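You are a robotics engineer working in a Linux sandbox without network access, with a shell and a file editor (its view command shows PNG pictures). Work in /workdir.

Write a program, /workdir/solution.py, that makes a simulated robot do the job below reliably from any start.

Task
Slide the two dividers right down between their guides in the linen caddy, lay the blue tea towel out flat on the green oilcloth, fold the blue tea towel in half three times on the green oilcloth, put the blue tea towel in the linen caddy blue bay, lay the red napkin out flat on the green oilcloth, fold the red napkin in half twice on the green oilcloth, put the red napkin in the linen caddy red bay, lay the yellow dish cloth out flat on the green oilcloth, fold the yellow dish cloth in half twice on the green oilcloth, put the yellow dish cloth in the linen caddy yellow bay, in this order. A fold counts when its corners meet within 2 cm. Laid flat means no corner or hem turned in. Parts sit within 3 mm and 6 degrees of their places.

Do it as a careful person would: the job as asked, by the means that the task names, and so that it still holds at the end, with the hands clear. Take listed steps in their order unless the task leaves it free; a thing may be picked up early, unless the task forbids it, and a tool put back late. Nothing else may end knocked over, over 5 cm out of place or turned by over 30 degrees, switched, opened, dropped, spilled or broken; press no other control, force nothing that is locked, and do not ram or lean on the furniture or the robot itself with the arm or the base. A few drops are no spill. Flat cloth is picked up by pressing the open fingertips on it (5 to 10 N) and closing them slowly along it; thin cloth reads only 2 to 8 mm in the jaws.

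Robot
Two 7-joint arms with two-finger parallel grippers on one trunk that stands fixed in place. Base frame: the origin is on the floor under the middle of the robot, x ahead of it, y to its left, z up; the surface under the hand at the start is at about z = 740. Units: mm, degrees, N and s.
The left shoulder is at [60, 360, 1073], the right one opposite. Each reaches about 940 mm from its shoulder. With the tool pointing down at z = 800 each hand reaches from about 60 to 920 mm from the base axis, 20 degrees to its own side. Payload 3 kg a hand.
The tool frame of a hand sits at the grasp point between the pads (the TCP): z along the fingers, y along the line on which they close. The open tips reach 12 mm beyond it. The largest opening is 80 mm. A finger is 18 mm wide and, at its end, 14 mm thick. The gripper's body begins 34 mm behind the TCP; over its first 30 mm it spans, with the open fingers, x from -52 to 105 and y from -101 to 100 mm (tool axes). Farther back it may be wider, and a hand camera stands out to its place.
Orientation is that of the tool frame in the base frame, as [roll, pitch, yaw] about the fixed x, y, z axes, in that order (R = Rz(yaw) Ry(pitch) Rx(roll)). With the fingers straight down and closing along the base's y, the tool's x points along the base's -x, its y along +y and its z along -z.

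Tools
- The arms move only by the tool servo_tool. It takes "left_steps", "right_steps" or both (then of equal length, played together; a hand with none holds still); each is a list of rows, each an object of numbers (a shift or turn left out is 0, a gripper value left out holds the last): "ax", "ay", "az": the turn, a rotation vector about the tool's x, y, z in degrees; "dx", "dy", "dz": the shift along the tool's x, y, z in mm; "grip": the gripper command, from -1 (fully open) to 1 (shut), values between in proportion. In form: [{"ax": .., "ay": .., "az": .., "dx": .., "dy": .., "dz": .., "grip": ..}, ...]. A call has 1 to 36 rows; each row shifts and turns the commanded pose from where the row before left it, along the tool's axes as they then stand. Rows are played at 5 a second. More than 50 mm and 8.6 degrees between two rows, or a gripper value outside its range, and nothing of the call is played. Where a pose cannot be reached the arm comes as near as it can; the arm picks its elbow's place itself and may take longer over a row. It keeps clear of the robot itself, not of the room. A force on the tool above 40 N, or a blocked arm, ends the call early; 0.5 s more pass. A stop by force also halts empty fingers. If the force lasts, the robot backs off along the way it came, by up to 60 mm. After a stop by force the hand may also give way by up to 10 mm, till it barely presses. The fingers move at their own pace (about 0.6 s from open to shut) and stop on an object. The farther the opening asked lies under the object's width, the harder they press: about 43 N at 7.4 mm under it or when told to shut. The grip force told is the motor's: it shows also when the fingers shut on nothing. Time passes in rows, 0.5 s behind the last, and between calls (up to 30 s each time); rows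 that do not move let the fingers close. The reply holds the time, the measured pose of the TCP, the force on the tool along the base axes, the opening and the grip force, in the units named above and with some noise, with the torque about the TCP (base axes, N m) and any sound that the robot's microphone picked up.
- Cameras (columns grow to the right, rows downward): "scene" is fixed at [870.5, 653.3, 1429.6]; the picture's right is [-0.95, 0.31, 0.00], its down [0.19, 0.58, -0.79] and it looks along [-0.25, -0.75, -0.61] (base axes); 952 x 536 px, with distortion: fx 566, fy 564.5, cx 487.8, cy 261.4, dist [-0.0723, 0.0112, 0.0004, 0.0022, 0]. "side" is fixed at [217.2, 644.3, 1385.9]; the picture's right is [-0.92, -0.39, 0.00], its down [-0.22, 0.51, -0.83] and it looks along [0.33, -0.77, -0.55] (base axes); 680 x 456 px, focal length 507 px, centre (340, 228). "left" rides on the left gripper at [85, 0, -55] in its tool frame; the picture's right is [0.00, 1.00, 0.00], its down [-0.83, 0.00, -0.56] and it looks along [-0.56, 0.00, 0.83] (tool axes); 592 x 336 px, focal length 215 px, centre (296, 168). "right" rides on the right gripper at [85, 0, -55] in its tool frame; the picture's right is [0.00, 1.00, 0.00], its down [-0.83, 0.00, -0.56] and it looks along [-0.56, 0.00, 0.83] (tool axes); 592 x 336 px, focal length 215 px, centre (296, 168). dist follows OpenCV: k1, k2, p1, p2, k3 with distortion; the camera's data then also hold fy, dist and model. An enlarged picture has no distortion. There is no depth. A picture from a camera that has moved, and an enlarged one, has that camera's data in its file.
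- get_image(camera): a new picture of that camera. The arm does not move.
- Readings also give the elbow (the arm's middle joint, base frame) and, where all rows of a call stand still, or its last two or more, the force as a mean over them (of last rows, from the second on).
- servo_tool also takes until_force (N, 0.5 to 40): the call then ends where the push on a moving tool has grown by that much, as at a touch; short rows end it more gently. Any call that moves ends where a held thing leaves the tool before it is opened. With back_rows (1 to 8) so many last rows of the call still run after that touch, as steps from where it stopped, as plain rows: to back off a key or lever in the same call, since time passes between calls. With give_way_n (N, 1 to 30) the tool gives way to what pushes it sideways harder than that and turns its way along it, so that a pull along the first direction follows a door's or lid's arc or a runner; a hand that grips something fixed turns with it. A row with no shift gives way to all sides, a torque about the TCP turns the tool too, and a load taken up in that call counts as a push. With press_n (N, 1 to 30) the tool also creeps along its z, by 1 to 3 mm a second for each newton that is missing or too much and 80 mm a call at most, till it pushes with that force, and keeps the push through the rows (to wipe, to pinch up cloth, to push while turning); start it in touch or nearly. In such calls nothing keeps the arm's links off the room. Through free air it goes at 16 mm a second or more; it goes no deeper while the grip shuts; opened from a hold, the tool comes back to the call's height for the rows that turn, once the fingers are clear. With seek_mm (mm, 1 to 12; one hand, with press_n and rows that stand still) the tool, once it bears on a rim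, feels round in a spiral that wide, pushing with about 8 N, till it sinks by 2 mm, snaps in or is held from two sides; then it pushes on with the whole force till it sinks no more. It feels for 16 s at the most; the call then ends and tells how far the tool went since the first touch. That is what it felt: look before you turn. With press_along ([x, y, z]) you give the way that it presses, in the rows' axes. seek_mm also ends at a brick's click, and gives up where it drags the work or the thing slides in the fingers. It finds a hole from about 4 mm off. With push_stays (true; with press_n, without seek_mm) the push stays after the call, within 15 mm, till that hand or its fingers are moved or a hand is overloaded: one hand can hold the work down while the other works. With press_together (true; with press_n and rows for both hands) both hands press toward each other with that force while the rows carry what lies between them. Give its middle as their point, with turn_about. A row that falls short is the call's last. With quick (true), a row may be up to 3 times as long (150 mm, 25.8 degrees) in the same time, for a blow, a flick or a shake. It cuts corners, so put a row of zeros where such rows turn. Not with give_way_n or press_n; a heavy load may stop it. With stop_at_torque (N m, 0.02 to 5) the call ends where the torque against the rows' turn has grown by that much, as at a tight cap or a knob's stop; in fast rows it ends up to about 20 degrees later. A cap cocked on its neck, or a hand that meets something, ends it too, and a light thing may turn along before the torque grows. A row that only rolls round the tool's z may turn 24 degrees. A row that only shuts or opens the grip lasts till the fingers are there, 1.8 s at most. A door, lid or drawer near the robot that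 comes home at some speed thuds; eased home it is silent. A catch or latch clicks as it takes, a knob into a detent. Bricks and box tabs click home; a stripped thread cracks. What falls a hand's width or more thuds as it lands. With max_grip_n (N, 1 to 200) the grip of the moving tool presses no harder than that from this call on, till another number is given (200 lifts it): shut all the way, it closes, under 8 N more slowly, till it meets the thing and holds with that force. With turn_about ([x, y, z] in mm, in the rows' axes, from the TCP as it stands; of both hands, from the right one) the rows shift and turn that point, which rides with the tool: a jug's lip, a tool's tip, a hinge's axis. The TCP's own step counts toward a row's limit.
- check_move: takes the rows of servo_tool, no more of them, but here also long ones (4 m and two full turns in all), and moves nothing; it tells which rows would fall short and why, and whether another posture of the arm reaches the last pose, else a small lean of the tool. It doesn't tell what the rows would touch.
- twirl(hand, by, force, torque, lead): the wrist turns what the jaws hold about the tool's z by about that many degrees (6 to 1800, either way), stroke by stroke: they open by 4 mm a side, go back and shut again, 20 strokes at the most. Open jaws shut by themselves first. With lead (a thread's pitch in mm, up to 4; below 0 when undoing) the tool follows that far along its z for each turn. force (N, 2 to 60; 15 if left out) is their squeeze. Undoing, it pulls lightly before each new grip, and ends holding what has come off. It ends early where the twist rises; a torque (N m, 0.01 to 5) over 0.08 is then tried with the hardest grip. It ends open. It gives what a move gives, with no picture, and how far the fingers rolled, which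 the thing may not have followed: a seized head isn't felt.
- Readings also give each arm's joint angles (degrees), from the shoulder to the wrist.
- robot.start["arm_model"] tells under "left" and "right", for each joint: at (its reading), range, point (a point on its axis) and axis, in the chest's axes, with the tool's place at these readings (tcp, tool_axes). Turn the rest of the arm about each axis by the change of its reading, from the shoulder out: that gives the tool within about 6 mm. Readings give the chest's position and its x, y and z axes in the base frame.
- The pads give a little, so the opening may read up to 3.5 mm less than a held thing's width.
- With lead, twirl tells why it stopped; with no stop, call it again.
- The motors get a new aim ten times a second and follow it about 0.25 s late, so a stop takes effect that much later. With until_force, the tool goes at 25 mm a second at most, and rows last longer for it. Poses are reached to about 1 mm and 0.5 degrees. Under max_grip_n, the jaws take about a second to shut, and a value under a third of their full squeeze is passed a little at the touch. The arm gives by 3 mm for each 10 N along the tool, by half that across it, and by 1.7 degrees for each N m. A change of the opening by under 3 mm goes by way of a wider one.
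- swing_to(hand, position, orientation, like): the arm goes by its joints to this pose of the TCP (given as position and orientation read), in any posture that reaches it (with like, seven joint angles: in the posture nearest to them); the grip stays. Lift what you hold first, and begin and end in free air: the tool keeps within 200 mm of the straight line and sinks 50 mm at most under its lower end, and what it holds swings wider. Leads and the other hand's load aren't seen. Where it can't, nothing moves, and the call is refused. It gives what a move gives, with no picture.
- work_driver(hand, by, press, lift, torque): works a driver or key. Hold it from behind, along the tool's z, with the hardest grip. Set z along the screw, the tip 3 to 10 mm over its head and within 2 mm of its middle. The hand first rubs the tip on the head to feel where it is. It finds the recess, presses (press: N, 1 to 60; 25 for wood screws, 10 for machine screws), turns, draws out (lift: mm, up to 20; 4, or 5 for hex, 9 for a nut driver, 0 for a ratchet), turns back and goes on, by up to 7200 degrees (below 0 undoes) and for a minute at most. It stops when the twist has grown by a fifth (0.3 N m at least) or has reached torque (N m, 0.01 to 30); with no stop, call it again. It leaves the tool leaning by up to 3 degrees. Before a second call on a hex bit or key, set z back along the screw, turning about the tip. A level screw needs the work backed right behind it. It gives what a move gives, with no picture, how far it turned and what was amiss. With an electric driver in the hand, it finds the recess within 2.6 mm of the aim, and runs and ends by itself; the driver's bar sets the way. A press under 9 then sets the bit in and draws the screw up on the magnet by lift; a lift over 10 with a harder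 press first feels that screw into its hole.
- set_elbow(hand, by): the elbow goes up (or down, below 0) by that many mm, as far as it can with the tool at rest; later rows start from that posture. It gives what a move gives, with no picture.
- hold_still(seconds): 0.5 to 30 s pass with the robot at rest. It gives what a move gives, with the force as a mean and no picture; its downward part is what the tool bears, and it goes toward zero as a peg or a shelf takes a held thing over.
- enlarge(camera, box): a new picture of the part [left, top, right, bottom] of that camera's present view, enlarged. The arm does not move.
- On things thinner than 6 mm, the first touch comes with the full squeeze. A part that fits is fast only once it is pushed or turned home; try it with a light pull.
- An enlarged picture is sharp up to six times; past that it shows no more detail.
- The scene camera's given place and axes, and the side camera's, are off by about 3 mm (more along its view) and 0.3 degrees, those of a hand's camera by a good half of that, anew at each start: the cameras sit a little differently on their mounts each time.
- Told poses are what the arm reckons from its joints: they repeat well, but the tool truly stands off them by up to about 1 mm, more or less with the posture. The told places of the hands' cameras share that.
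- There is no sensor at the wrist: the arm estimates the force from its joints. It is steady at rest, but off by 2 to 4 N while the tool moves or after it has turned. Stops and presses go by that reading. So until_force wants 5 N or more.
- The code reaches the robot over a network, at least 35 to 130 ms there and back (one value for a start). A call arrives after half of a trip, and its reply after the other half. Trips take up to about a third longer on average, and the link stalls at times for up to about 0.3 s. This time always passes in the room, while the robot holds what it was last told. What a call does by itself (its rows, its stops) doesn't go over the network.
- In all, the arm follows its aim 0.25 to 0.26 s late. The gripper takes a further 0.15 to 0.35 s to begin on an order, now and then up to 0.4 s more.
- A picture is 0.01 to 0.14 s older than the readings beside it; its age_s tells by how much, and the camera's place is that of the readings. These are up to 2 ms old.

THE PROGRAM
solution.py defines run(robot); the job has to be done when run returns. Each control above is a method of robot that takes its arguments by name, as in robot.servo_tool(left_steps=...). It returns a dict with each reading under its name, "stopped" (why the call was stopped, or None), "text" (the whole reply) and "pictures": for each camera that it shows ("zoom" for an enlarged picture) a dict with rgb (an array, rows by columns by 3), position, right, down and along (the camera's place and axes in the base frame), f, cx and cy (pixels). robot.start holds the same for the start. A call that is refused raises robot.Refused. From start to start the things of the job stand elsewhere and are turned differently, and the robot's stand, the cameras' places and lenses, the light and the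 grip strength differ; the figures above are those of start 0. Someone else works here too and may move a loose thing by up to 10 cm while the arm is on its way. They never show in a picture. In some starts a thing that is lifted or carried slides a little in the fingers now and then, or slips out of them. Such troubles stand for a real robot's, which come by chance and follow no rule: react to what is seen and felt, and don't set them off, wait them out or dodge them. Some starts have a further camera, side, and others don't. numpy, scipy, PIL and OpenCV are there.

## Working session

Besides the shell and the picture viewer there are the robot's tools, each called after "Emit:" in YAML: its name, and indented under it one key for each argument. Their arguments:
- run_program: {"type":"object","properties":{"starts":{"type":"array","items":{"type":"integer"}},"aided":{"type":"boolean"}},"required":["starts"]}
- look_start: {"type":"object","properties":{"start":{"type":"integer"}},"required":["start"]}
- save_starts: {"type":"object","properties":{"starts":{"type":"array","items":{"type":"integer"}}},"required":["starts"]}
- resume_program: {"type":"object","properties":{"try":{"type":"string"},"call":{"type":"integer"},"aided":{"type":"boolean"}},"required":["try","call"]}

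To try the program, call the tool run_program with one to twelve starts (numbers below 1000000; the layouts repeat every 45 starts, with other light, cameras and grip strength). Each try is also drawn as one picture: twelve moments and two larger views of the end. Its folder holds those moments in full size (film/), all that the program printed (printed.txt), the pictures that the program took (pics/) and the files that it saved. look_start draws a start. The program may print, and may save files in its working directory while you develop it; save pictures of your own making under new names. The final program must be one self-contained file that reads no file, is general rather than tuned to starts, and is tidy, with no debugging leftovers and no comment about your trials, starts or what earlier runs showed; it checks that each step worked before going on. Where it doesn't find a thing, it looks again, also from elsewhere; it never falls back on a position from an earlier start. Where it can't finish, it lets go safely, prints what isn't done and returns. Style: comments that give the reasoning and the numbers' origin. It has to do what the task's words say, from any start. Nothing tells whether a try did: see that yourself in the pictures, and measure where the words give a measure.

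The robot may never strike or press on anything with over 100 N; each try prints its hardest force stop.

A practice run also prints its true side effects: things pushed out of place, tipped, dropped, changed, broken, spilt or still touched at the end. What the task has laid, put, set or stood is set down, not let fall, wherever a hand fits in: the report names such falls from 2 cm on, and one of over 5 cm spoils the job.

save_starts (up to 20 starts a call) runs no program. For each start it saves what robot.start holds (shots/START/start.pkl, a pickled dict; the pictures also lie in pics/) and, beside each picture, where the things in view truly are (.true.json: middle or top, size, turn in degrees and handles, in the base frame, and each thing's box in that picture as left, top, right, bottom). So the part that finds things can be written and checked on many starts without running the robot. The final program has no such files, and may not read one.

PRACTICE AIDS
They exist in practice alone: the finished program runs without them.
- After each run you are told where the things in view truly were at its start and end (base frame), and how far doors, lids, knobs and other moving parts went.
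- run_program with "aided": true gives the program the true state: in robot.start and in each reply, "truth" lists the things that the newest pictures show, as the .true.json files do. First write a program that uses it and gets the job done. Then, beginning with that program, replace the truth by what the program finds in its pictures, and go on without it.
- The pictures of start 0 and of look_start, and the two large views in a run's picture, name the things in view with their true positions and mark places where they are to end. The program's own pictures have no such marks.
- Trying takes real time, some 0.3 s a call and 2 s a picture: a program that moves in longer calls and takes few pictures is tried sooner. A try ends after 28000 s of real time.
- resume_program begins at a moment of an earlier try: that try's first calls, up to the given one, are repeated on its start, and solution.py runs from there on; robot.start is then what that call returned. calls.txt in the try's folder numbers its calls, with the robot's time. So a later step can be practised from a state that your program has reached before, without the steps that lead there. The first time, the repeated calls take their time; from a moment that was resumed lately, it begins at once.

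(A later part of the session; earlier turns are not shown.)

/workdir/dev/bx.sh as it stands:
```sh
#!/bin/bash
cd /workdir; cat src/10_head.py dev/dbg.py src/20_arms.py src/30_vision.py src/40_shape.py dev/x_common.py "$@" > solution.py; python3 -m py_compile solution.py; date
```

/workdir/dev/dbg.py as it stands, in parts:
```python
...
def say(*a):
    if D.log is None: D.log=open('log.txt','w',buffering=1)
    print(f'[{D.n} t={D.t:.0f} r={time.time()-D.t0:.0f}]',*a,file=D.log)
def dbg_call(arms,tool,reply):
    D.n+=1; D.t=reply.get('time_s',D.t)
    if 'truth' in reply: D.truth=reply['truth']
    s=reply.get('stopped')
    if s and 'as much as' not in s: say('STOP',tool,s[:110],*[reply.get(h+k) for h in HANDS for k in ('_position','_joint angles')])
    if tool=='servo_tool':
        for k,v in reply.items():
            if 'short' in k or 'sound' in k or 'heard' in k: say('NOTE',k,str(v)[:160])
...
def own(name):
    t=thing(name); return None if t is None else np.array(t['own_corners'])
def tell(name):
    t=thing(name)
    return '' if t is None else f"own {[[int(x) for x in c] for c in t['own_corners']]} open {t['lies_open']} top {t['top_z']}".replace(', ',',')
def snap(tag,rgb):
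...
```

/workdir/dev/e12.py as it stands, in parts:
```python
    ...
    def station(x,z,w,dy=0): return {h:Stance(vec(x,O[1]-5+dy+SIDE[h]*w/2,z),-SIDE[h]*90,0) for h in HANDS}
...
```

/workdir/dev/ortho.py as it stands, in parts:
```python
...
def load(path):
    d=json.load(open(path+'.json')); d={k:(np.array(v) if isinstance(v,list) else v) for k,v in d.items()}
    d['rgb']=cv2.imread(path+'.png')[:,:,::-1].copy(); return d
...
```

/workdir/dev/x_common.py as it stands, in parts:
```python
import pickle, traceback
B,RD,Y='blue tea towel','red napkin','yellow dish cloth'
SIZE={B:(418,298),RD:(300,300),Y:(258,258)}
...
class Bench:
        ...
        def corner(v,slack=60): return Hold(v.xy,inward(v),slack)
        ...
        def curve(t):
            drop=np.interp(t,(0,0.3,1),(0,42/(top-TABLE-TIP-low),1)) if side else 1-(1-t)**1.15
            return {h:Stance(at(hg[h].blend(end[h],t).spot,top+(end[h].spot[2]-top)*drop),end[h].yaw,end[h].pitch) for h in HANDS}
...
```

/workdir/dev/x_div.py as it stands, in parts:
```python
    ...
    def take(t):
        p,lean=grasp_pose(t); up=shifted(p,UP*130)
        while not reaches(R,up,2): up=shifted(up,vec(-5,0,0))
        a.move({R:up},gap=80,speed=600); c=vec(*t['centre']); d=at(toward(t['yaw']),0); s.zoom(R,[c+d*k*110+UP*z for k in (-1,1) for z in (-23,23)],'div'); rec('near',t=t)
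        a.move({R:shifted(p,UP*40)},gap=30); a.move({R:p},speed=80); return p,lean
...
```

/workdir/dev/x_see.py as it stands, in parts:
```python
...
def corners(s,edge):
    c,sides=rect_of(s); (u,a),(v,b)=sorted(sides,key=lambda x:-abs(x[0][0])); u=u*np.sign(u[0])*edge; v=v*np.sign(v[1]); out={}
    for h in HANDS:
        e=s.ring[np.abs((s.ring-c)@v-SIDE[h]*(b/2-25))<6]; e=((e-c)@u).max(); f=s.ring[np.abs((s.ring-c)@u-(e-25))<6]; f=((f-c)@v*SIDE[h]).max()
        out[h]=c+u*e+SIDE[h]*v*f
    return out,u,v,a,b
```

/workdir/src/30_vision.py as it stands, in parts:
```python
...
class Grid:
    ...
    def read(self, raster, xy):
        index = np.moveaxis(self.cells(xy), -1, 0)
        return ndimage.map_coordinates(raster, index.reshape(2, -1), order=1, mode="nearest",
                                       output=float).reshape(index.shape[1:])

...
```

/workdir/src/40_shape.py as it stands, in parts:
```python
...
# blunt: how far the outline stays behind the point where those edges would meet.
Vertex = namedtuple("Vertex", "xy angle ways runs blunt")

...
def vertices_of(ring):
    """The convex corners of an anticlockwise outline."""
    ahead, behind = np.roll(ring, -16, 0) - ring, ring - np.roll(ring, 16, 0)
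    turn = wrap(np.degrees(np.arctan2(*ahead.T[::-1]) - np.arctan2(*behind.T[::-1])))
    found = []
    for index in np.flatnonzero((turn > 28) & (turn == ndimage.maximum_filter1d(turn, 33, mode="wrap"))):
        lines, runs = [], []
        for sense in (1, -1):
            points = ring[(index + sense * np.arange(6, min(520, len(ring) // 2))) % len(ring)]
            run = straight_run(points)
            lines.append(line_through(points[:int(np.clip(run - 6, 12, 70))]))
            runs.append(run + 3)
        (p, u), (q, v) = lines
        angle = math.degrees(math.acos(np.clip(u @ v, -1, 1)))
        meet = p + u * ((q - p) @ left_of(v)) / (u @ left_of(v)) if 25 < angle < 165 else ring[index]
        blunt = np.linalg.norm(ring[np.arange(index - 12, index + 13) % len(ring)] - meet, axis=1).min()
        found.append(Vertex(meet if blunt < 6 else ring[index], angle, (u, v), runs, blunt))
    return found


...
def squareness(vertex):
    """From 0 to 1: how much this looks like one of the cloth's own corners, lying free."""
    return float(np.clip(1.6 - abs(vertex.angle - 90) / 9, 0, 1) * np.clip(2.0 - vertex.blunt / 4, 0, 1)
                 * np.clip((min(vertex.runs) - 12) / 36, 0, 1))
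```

View /workdir/view/a.png

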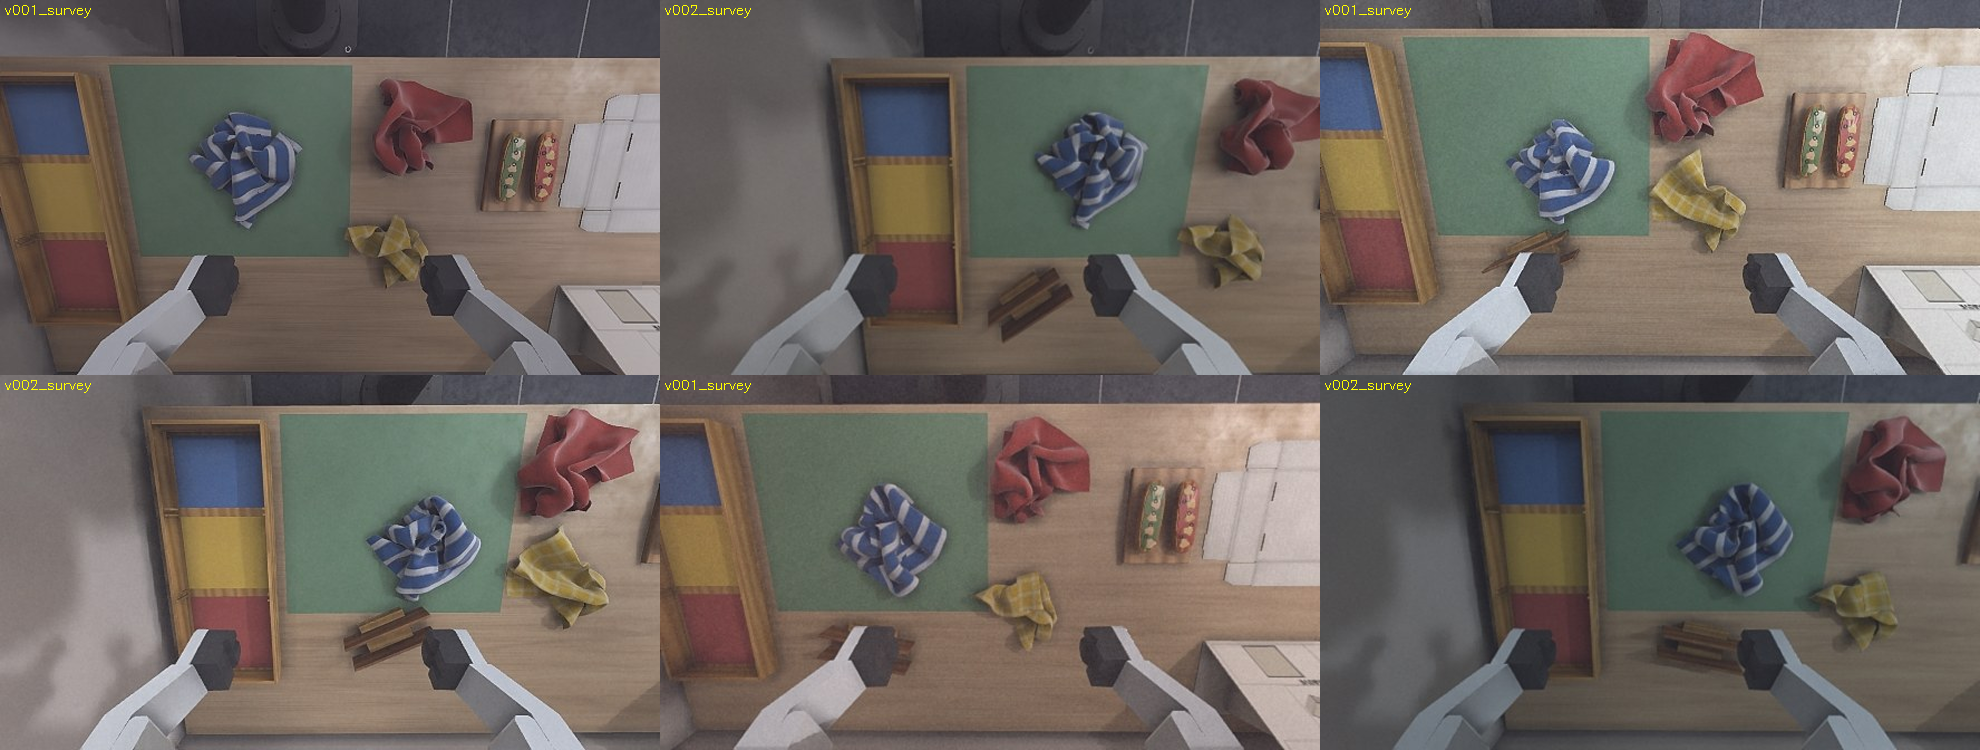

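```bash
cd /workdir; python3 - <<'E'
import pickle
s=pickle.load(open('/workdir/shots/0/start.pkl','rb'))
print(s['arm_model']['left']['range'],s['arm_model']['right']['range'])
E
cat > src/10_head.py <<'E'
import itertools
import math
from collections import namedtuple

import cv2
import numpy as np
from scipy import ndimage, optimize
from scipy.spatial.transform import Rotation

HANDS = ("left", "right")
OTHER = {"left": "right", "right": "left"}
SIDE = {"left": 1.0, "right": -1.0}         # the sign of y on each hand's own side
UP = np.array([0.0, 0.0, 1.0])

TABLE = 740.0                               # height of the table top, as given
TOUCH = TABLE + 12.0                        # height of the TCP with the finger tips on the table
LAYER = 2.0                                 # what one layer of cloth reads in the jaws


class Trouble(Exception):
    """A step did not go as planned; the caller tries again or gives up."""


def vec(*values):
    return np.array(values, float)


def unit(v):
    return v / max(np.linalg.norm(v), 1e-9)


def dist(a, b):
    return float(np.linalg.norm(np.asarray(a, float) - b))


def heading(v):
    return math.degrees(math.atan2(v[1], v[0]))


def toward(angle):
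    return vec(math.cos(math.radians(angle)), math.sin(math.radians(angle)))


def left_of(v):
    return vec(-v[1], v[0])


def turned(v, angle):
    cos, sin = toward(angle)
    return cos * v + sin * left_of(v)


def wrap(angle, about=0.0, period=360.0):
    return (angle - about + period / 2) % period - period / 2 + about


def at(xy, z):
    return vec(xy[0], xy[1], z)


def eased(share):
    return share * share * (3.0 - 2.0 * share)


def tilt(lean):
    """The rotation that swings downward fingers toward the level direction `lean` (degrees)."""
    return cv2.Rodrigues(np.radians([lean[1], -lean[0], 0.0]))[0]


class Stance:
    """A pose with the fingers down, in numbers that can be blended without losing whole turns.
    The jaws close across the heading `yaw`, and the hand's camera sits opposite to it."""

    def __init__(self, spot, yaw=0.0, lean=(0.0, 0.0)):
        self.spot, self.yaw, self.lean = np.asarray(spot, float), yaw, np.asarray(lean, float)
        cos, sin = toward(yaw)
        self.axes = tilt(self.lean) @ [[-cos, -sin, 0], [-sin, cos, 0], [0, 0, -1]]

    @property
    def xy(self):
        return self.spot[:2]

    def carry(self, points):
        """Points of the tool frame in the base frame."""
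        return self.spot + np.asarray(points) @ self.axes.T

    def moved(self, shift):
        return Stance(self.spot + np.r_[shift, 0.0][:3], self.yaw, self.lean)

    def level(self, z):
        return Stance(at(self.spot, z), self.yaw, self.lean)

    def blend(self, other, share):
        return Stance(self.spot + (other.spot - self.spot) * share,
                      self.yaw + (other.yaw - self.yaw) * share,
                      self.lean + (other.lean - self.lean) * share)

    def angle_to(self, other):
        return math.hypot(other.yaw - self.yaw, dist(other.lean, self.lean))


def each(stances, change):
    return {hand: change(stance) for hand, stance in stances.items()}


E
cat > src/20_arms.py <<'E'
# ---------------------------------------------------------------------------------------------
# The arms: what they can reach, what they would touch, and how they are moved
# ---------------------------------------------------------------------------------------------

SHOULDER = {"left": vec(60, 360, 1073), "right": vec(60, -360, 1073)}
# From robot.start["arm_model"]: the wrist's centre lies 207 mm behind the TCP and 88 mm off the
# tool's axis, and the elbow's range holds it between 201 and 719 mm from the shoulder.
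WRIST_BACK, WRIST_OFF, FOLDED, STRETCHED = 207.0, 88.0, 220.0, 712.0
CAMERA_SEAT = vec(85, 0, -55)

# The hand as balls (x, y, z, radius in the tool frame) round the given outline of its body.
HAND_BALLS = np.array([[0, -68, -68, 38], [0, -24, -68, 38], [0, 24, -68, 38], [0, 68, -68, 38],
                       [82, 0, -60, 28], [45, 0, -85, 28], [-25, 0, -65, 31], [0, 0, -130, 56],
                       [-45, 40, -135, 42], [0, 0, -200, 58],
                       [0, 0, -255, 55], [0, 28, -12, 24], [0, -28, -12, 24]], float)
# The rim of the hand's underside, which begins 34 mm behind the TCP.
HAND_RIM = np.array([[x, y, -34] for x in (-32, 0, 32) for y in (-101, -50, 50, 101)]
                    + [[105, 22, -34], [105, -22, -34], [68, 0, -34], [-52, 0, -34]], float)


def outward(hand, spot):
    return unit((spot[:2] - SHOULDER[hand][:2]))


def wrist_of(hand, stance):
    """Where the wrist's centre comes when it is swung toward the shoulder, as the arm holds it."""
    axis = stance.axes[:, 2]
    back = stance.spot - WRIST_BACK * axis
    home = SHOULDER[hand] - back
    return back + WRIST_OFF * unit(home - (home @ axis) * axis)


def span_of(hand, stance):
    return dist(wrist_of(hand, stance), SHOULDER[hand])


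def roll_of(hand, stance):
    """The last joint's angle, roughly: 0 with the camera on the shoulder's side of the hand."""
    return SIDE[hand] * (stance.yaw - heading(outward(hand, stance.spot - WRIST_BACK * stance.axes[:, 2])))


def reaches(hand, stance, spare=0.0):
    """The last joint turns from -209 to 119 degrees; a swung elbow uses up some of that."""
    return FOLDED < span_of(hand, stance) < STRETCHED - spare and -170.0 < roll_of(hand, stance) < 100.0


def eased_reach(hand, stance, most=30.0):
    """The same place with the fingers leaning outward or inward as far as the arm needs it;
    a degree of lean moves the wrist by 3.6 mm."""
    lean = 0.0
    for _ in range(4):
        span = span_of(hand, Stance(stance.spot, stance.yaw, stance.lean + lean * outward(hand, stance.spot)))
        lean = np.clip(lean + (span - np.clip(span, FOLDED + 25, STRETCHED - 12)) / 3.2, -most, most)
    return Stance(stance.spot, stance.yaw, stance.lean + lean * outward(hand, stance.spot))


def balls_of(hand, stance):
    """Hand, wrist and forearm as balls in the base frame."""
    wrist = wrist_of(hand, stance)
    inward = unit(SHOULDER[hand] - wrist)
    across = at(unit(-left_of(inward)), 0)
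    forearm = unit(inward + 0.45 * UP)
    centres = [wrist, wrist + 75 * across, wrist - 30 * across, wrist + 100 * forearm + 55 * across,
               wrist + 100 * forearm, wrist + 200 * forearm]
    return np.vstack([stance.carry(HAND_BALLS[:, :3]), centres]), np.r_[HAND_BALLS[:, 3], 60, 52, 55, 45, 50, 62]


def room_between(stances):
    """The gap between the two arms."""
    (a, ra), (b, rb) = (balls_of(hand, stances[hand]) for hand in HANDS)
    return float((np.linalg.norm(a[:, None] - b[None], axis=2) - ra[:, None] - rb[None]).min())


class Arms:
    """Turns stances in the base frame into the rows of servo_tool and keeps the newest readings."""

    ROW = 0.2                               # seconds that a row lasts

    def __init__(self, robot):
        self.robot = robot
        self.state = robot.start

    def call(self, tool, **arguments):
        try:
            reply = getattr(self.robot, tool)(**arguments)
        except self.robot.Refused as refusal:
            raise Trouble(f"{tool} was refused: {refusal}") from refusal
        if "left_position" in reply:
            self.state = reply
        dbg_call(self, tool, reply)                                                         #DBG
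        return reply

    def stance(self, hand):
        spot = vec(*self.state[hand + "_position"])
        axes = Rotation.from_euler("xyz", self.state[hand + "_orientation"], degrees=True).as_matrix()
        lean = unit(axes[:2, 2]) * math.degrees(math.acos(min(1.0, -axes[2, 2])))
        yaw = heading(-tilt(lean).T @ axes[:, 0])
        by_joint = heading(outward(hand, spot)) + SIDE[hand] * self.state[hand + "_joint angles"][6]
        return Stance(spot, wrap(yaw, by_joint), lean)

    def stances(self, hands=HANDS):
        return {hand: self.stance(hand) for hand in hands}

    def gap(self, hand):
        return self.state[hand + "_finger_gap"]

    def force(self, hand):
        return vec(*self.state[hand + "_ft_force"])

    def play(self, tracks, gaps=None, **options):
        """Plays one stance a row for each hand; `gaps` holds one opening, or one for each row.
        Returns why the call was stopped, or None."""
        count = len(next(iter(tracks.values())))
        openings = None if gaps is None else np.broadcast_to(gaps, count)
        last = self.stances(tracks)
        for first in range(0, count, 36):
            steps, quick = {}, False
            for hand, track in tracks.items():
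                rows = steps[hand + "_steps"] = []
                for index in range(first, min(count, first + 36)):
                    back = last[hand].axes.T
                    shift = back @ (track[index].spot - last[hand].spot)
                    turn = Rotation.from_matrix(back @ track[index].axes).as_rotvec(degrees=True)
                    quick |= bool(np.linalg.norm(shift) > 49.5 or np.linalg.norm(turn) > 8.5)
                    rows.append(dict(zip(("dx", "dy", "dz", "ax", "ay", "az"), map(float, np.r_[shift, turn]))))
                    if openings is not None:
                        rows[-1]["grip"] = float(1.0 - openings[index] / 40.0)
                    last[hand] = track[index]
            reply = self.call("servo_tool", **steps, **options, **({"quick": True} if quick else {}))
            if reply["stopped"]:
                return reply["stopped"]
        return None

    def follow(self, tracks, gaps=None, **options):
        """As play, but refuses a way that brings the arms together, and minds a stop."""
        now = self.stances()
        room = min(room_between(now) - 2.0, 8.0)
        for stances in zip(*tracks.values()):
            if room_between({**now, **dict(zip(tracks, stances))}) < room:
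                raise Trouble("the arms would meet")
        stopped = self.play(tracks, gaps, **options)
        if stopped:
            raise Trouble(stopped)
        if any(dist(self.stance(hand).spot, track[-1].spot) > 15 for hand, track in tracks.items()):
            say('SHORT', {h: (t[-1].spot, t[-1].yaw, t[-1].lean, self.stance(h).spot, self.state[h + '_joint angles']) for h, t in tracks.items()})   #DBG
            raise Trouble("an arm fell short")

    def route(self, legs):
        """Straight lines from the present stances; a leg is ({hand: stance}, speed)."""
        last = self.stances({hand for goal, _ in legs for hand in goal})
        tracks = {hand: [] for hand in last}
        for goal, speed in legs:
            goal = {**last, **goal}
            seconds = max(max(dist(goal[hand].spot, last[hand].spot) / speed,
                              last[hand].angle_to(goal[hand]) / 75.0) for hand in last)
            count = max(1, math.ceil(seconds / self.ROW))
            for hand in last:
                tracks[hand] += [last[hand].blend(goal[hand], (row + 1) / count) for row in range(count)]
            last = goal
        return tracks

    def move(self, *goals, speed=500.0, gap=None):
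        self.follow(self.route([(goal, speed) for goal in goals]), gap)

    def trace(self, curve, seconds, gaps=None):
        """Follows curve(0..1), which gives {hand: stance}, starting and ending gently."""
        now = self.stances()
        for count in range(max(2, round(seconds / self.ROW)), 60):
            stations = [curve(eased((row + 1) / count)) for row in range(count)]
            if all(dist(a[hand].spot, b[hand].spot) < 120 and a[hand].angle_to(b[hand]) < 17
                   for a, b in zip([now] + stations, stations) for hand in b):
                break
        self.follow({hand: [station[hand] for station in stations] for hand in stations[0]}, gaps)

    def glide(self, goal, seconds):
        """A straight, gentle move, for hands that carry something."""
        start = self.stances(goal)
        self.trace(lambda share: {hand: start[hand].blend(goal[hand], share) for hand in goal}, seconds)

    def grip(self, hands, gaps, **options):
        """Works the jaws, one row for each opening, with the hands standing still."""
        return self.play({hand: [self.stance(hand)] * len(gaps) for hand in hands}, gaps, **options)

    def raise_elbow(self, hand):
        """Turns of the hand swing the elbow aside bit by bit, toward the wall or the other arm.
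        With the third and fifth joints at zero it stands on top again."""
        joints = list(self.state[hand + "_joint angles"])
        if abs(joints[2]) > 14:
            stance = self.stance(hand)
            joints[0], joints[2], joints[4] = -SIDE[hand] * heading(outward(hand, stance.spot)), 0.0, 0.0
            self.call("swing_to", hand=hand, position=list(map(float, stance.spot)), like=joints,
                      orientation=self.state[hand + "_orientation"])
            say('elbow', hand, self.state[hand + '_joint angles'])                           #DBG


E
grep -h "elbow right" runs/016_start3/log.txt | head -3;  grep -h "elbow left" runs/016_start3/log.txt | head -2
```

```text
[[-164.0, 164.0], [-99.0, 99.0], [-164.0, 164.0], [6.0, 174.0], [-164.0, 164.0], [-33.0, 179.0], [-209.0, 119.0]] [[-164.0, 164.0], [-99.0, 99.0], [-164.0, 164.0], [6.0, 174.0], [-164.0, 164.0], [-33.0, 179.0], [-209.0, 119.0]]
[109 t=166 r=214] elbow right [2.2, 19.0, 5.7, 85.1, 1.5, 98.7, 7.9]
[181 t=290 r=426] elbow right [2.4, 19.1, 5.7, 84.7, 1.3, 99.1, 8.0]
[310 t=502 r=803] elbow right [2.5, 18.9, 5.5, 85.1, 1.2, 98.9, 8.1]
[166 t=262 r=382] elbow left [18.8, 28.7, 4.1, 70.4, 6.7, 102.1, 22.7]
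```

```bash
cd /workdir; python3 - <<'E'
s=open('src/40_shape.py').read()
s=s.replace('''Vertex = namedtuple("Vertex", "xy angle ways runs blunt")''','''Vertex = namedtuple("Vertex", "xy angle ways runs blunt index")''')
s=s.replace("angle, (u, v), runs, blunt))","angle, (u, v), runs, blunt, index))")
s=s.rstrip('\n')+'''


# A place to pinch: a point of the outline, the way from it into the cloth, and by how many
# degrees the jaws may close off that way.
Hold = namedtuple("Hold", "xy inward slack")
# Two places to spread a cloth by; hem: the length of the side whose ends they are, if they are.
Pair = namedtuple("Pair", "worth holds hem")


def tip_hold(vertex):
    return Hold(vertex.xy, inward(vertex), 60)


def hem_hold(ring, vertex, edge, way, along=13.0):
    """Across an edge that leaves a vertex by `way`; a whole finger's width lies on the cloth."""
    point = ring[np.linalg.norm(ring - vertex.xy - way * along, axis=1).argmin()]
    return Hold(point, left_of(way) * (1, -1)[edge], 20)


def pairs_of(ring, vertices, cloth, last_holds):
    """The pairs worth trying. Hung from two neighbouring corners, a cloth falls open. Hung from a
    corner and any other point, it lies folded once, along a line through that corner, and one of
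    that corner's hems then shows in full in the outline, with a right angle at its other end.
    So the best bet is a straight edge as long as a side that ends in a right angle. The edge
    between the last holds is a fold, and what trailed farthest behind them is a corner."""
    behind = {v.index: 0.0 for v in vertices}
    if len(last_holds) == 2:
        depths = [abs((v.xy - last_holds[0]) @ left_of(unit(last_holds[1] - last_holds[0]))) for v in vertices]
        behind = {v.index: depth / max(max(depths), 100.0) for v, depth in zip(vertices, depths)}
    pairs = []
    for u, v in itertools.permutations(vertices, 2):
        length, way = dist(u.xy, v.xy), unit(v.xy - u.xy)
        if length < 170:
            continue
        stretch = ring[np.arange(u.index + 30, u.index + max((v.index - u.index) % len(ring) - 30, 31)) % len(ring)]
        straight = np.clip(2.0 - np.abs((stretch - u.xy) @ left_of(way)).max() / (8 + 0.03 * length), 0, 1)
        side = cloth.width if length < 1.05 * cloth.width else cloth.length
        square = sorted([squareness(u) * (u.ways[0] @ way > 0.95), squareness(v) * (v.ways[1] @ way < -0.95)])
        trailing = max(behind[u.index], behind[v.index])
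        stale = len(last_holds) == 2 and trailing < 0.3
        if straight > 0 and length < 1.05 * side and not stale:
            whole = length > 0.84 * side
            sure = min(1.0, 0.2 + 0.55 * square[1] + 0.15 * square[0] + 0.4 * trailing ** 2) * straight
            gain = (1.0 if whole else 0.85 * length / side) * (1.0 if side == cloth.length else 0.8)
            holds = [hem_hold(ring, end, edge, sense * way) if end.angle > 72 and whole else tip_hold(end)
                     for edge, (end, sense) in enumerate(((u, 1), (v, -1)))]
            pairs.append(Pair(0.3 + 0.7 * sure * gain, holds, side if whole else None))
        if u.index < v.index:
            # Held by opposite corners, a square lies doubled with no corner free to take.
            doubles = cloth.length == cloth.width and length > 1.25 * cloth.width
            worth = 0.2 + 0.08 * (squareness(u) + squareness(v)) + 0.2 * length / cloth.length + 0.1 * trailing
            pairs.append(Pair(worth - 0.2 * doubles - 0.3 * stale, [tip_hold(u), tip_hold(v)], None))
    for u, v in itertools.permutations(vertices, 2):
        for edge in (0, 1):
            if squareness(u) > 0.4 and u.runs[edge] > 85 and dist(u.xy, v.xy) > 1.15 * cloth.width:
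                pairs.append(Pair(0.48 + 0.05 * squareness(v), [hem_hold(ring, u, edge, u.ways[edge], 70), tip_hold(v)], None))
    return pairs


class Frame:
    """The four straight sides that an outline would have without its dents. Corner k lies
    between the sides k - 1 and k; side 0 is the far one, then come left, near and right."""

    def __init__(self, ring):
        centre, size, angle = cv2.minAreaRect(ring.astype(np.float32))
        self.ring = ring
        self.normals, self.offsets = [], []
        for side in range(4):
            normal = toward(wrap(angle, 0, 90) + 90 * side)
            depth, along = ((ring - centre) @ np.array([normal, left_of(normal)]).T).T
            chosen = (depth > 0.5 * depth.max()) & (np.abs(along) < 0.8 * along.max())
            for slack in (12, 6, 3, 3):
                slope, offset = np.polyfit(along[chosen], depth[chosen], 1)
                chosen &= depth > offset + slope * along - slack
            self.normals.append(unit(normal - slope * left_of(normal)))
            self.offsets.append(self.normals[-1] @ (centre + offset * normal))
        self.corners = np.array([np.linalg.solve([self.normals[k - 1], self.normals[k]],
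                                                 [self.offsets[k - 1], self.offsets[k]]) for k in range(4)])
        self.centre = self.corners.mean(0)
        self.lengths = np.linalg.norm(np.roll(self.corners, -1, 0) - self.corners, axis=1)

    def missing(self, points):
        """How far the outline stays inside these points of the frame."""
        contour = self.ring.astype(np.float32)
        return np.array([max(0.0, -cv2.pointPolygonTest(contour, tuple(map(float, p)), True)) for p in points])

    def along(self, side, shares):
        first, second = self.corners[side], self.corners[(side + 1) % 4]
        return first + np.outer(shares, second - first)

    def dent(self, side):
        """The deepest dent in a side, away from its corners, and where it is."""
        points = self.along(side, np.linspace(0.15, 0.85, 15))
        depths = self.missing(points)
        return depths.max(), points[depths.argmax()]

    @property
    def skew(self):
        return abs(dist(*self.corners[::2]) - dist(*self.corners[1::2]))


'''
open('src/40_shape.py','w').write(s)
E
cat > dev/off1.py <<'E'
import sys,glob,pickle,json
src=''.join(open('/workdir/'+f).read() for f in ('src/10_head.py','src/40_shape.py')); exec(src)
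np.set_printoptions(precision=0,suppress=True,linewidth=200)
Cloth=namedtuple('Cloth','name length width'); CL={'blue tea towel':Cloth('b',418,298),'red napkin':Cloth('r',298,298),'yellow dish cloth':Cloth('y',258,258)}
stats=[]
for f in sorted(glob.glob('/workdir/runs/016_start*/look*.pkl')):
    d=pickle.load(open(f,'rb')); ring=d['ring']; cl=CL[d['name']]; own=np.array(d['truth']['own_corners']); vs=vertices_of(ring)
    area=cv2.contourArea(ring.astype(np.float32))/cl.length/cl.width
    if area>0.88:
        F=Frame(ring); print(f[22:-4].replace('/look',':'),cl.name,round(area,2),d['truth']['lies_open'],F.lengths,F.missing(F.corners),np.array([F.dent(k)[0] for k in range(4)]),round(F.skew),np.array([np.linalg.norm(own[:,:2]-c,axis=1).min() for c in F.corners]),np.array([own[np.linalg.norm(own[:,:2]-c,axis=1).argmin(),2]-740 for c in F.corners]))
    if area>0.72: continue
    def good(p):
        dd=[np.linalg.norm(own[:,:2]-h.xy,axis=1) for h in p.holds]
        return any(dd[0][i]<40 and dd[1][j]<40 and (i-j)%2==1 for i in range(4) for j in range(4))
    ps=sorted(pairs_of(ring,vs,cl,[]),key=lambda p:-p.worth)
    if ps: stats.append((ps[0].worth,good(ps[0]),any(map(good,ps))))
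s=np.array(stats)
for lo,hi in ((0,.5),(.5,.6),(.6,.7),(.7,.8),(.8,1.1)):
    k=(s[:,0]>=lo)&(s[:,0]<hi); print(lo,hi,k.sum(),s[k,1].sum(),s[k,2].sum())
E
python3 dev/off1.py
```

```text
t1:014 r 0.92 0.95 [290. 285. 281. 291.] [ 5.  6.  6. 11.] [2. 2. 2. 1.] 15 [ 2.  3.  4. 14.] [3. 1. 6. 9.]
t1:018 r 0.9 0.93 [286. 282. 293. 283.] [16. 11. 14. 15.] [2. 2. 6. 6.] 11 [24. 13. 28. 18.] [19. 15.  9. 16.]
t1:024 r 0.92 0.96 [286. 285. 289. 290.] [ 7. 18.  4. 21.] [2. 1. 7. 1.] 1 [ 2. 30.  5. 32.] [11.  1.  1.  1.]
t1:025 r 0.92 0.95 [291. 270. 295. 292.] [13.  0.  7. 21.] [1. 1. 2. 1.] 14 [ 9.  3.  7. 35.] [8. 1. 1. 1.]
t11:020 y 0.91 0.94 [254. 239. 253. 250.] [ 6.  0. 25.  6.] [ 2.  1. 12.  1.] 2 [ 9.  7. 53.  6.] [15.  4.  8.  8.]
t11:021 y 0.94 0.98 [254. 245. 255. 252.] [ 8.  4. 24.  5.] [1. 1. 1. 1.] 5 [12.  5. 44.  6.] [17. 12.  6.  9.]
t11:022 y 0.91 0.96 [248. 235. 260. 252.] [ 4. 15. 21.  7.] [3. 5. 1. 1.] 7 [ 6. 12. 43.  8.] [16.  1.  3.  8.]
t11:026 y 0.93 0.98 [252. 251. 261. 239.] [5. 9. 8. 5.] [2. 1. 5. 1.] 15 [ 4.  7. 10. 17.] [10. 24. 14.  1.]
t11:027 y 0.92 0.97 [253. 247. 257. 239.] [5. 9. 3. 5.] [3. 1. 4. 1.] 14 [ 3.  5.  6. 17.] [ 9. 24. 18.  1.]
t11:028 y 0.93 0.95 [257. 250. 253. 240.] [ 5. 10.  8.  6.] [3. 2. 5. 1.] 11 [ 4.  7. 17. 18.] [ 9. 23. 25.  1.]
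t11:029 y 0.94 0.98 [254. 246. 254. 250.] [ 8.  3. 11.  3.] [0. 2. 1. 1.] 2 [ 8.  3. 10.  2.] [18.  1.  1.  1.]
t11:030 y 0.89 0.94 [256. 249. 256. 223.] [ 2. 15.  8.  4.] [11.  1.  1.  1.] 22 [ 7. 19.  6.  4.] [5. 2. 1. 1.]
t2:024 y 0.89 0.91 [238. 246. 251. 243.] [ 0. 14. 12.  9.] [2. 2. 3. 0.] 2 [ 9. 27. 13.  6.] [ 4. 19. 16. 15.]
t2:025 y 0.91 0.93 [249. 250. 245. 244.] [ 6. 15. 12.  6.] [3. 2. 3. 2.] 6 [ 3. 28. 17.  4.] [ 1. 14. 14. 16.]
t2:026 y 0.9 0.94 [248. 250. 245. 242.] [ 6. 14. 11.  6.] [3. 2. 2. 2.] 5 [ 4. 27. 13.  5.] [ 1. 14. 16. 16.]
t2:027 y 0.91 0.94 [248. 251. 246. 242.] [ 6. 14. 12.  6.] [2. 2. 2. 2.] 6 [ 4. 28. 13.  5.] [ 1. 14. 16. 16.]
t5:021 y 0.94 0.95 [251. 257. 254. 251.] [ 8. 36.  0.  9.] [10.  8.  1.  1.] 17 [ 8. 64.  2. 12.] [ 1. 22.  1. 12.]
t5:024 y 0.95 0.96 [255. 252. 255. 254.] [10. 33.  8.  4.] [8. 5. 1. 1.] 1 [ 9. 66.  8.  5.] [ 1.  9. 10.  8.]
t5:025 y 0.93 0.96 [256. 257. 254. 240.] [ 6. 31.  6.  3.] [7. 2. 2. 1.] 11 [ 3. 41.  5.  7.] [ 1. 34.  1.  1.]
t5:026 y 0.88 0.9 [259. 239. 242. 238.] [ 7. 27.  2.  2.] [6. 2. 5. 1.] 7 [ 5. 30.  9.  7.] [ 1. 34.  3.  1.]
t5:027 y 0.95 0.96 [247. 261. 261. 247.] [ 1.  8. 32.  5.] [4. 3. 5. 1.] 9 [ 3. 12. 56.  6.] [15. 14.  1.  7.]
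t5:029 y 0.89 0.91 [257. 230. 245. 245.] [7. 8. 6. 6.] [1. 2. 4. 2.] 2 [ 5.  8. 11. 15.] [ 1. 20.  7.  1.]
t5:030 y 0.96 0.98 [254. 250. 258. 253.] [5. 5. 6. 5.] [4. 1. 1. 2.] 6 [5. 5. 8. 6.] [ 9. 12.  3. 15.]
t5:032 y 0.9 0.93 [253. 248. 260. 228.] [14.  4.  4.  7.] [7. 1. 2. 1.] 15 [37.  7.  5.  9.] [ 1. 14.  3. 15.]
t5:033 y 0.96 0.98 [256. 255. 252. 248.] [10.  4.  3.  6.] [2. 1. 1. 2.] 4 [10.  5.  4.  7.] [ 1.  9.  3. 21.]
t5:034 y 0.94 0.96 [257. 246. 249. 252.] [ 8.  4. 10.  5.] [2. 1. 6. 2.] 9 [ 9.  5. 20.  8.] [ 3.  9.  1. 22.]
t5:035 y 0.97 0.99 [255. 255. 253. 252.] [4. 3. 6. 2.] [1. 1. 1. 1.] 1 [4. 4. 5. 4.] [ 1.  8.  1. 16.]
t5:036 y 0.94 0.95 [241. 253. 259. 252.] [13.  5.  9.  4.] [1. 2. 1. 2.] 2 [17. 10.  8.  5.] [ 1. 24.  1. 16.]
t5:037 y 0.95 0.99 [248. 257. 260. 246.] [ 1. 18.  5.  8.] [2. 1. 1. 1.] 3 [ 4. 24.  4.  9.] [ 1. 21.  1. 12.]
t5:038 y 0.94 0.94 [253. 256. 256. 242.] [ 2. 20. 11.  6.] [1. 4. 4. 1.] 15 [ 3. 24. 11. 14.] [ 1. 22.  1. 17.]
0 0.5 87 28.0 81.0
0.5 0.6 28 13.0 26.0
0.6 0.7 15 7.0 12.0
0.7 0.8 11 8.0 10.0
0.8 1.1 19 19.0 19.0
```

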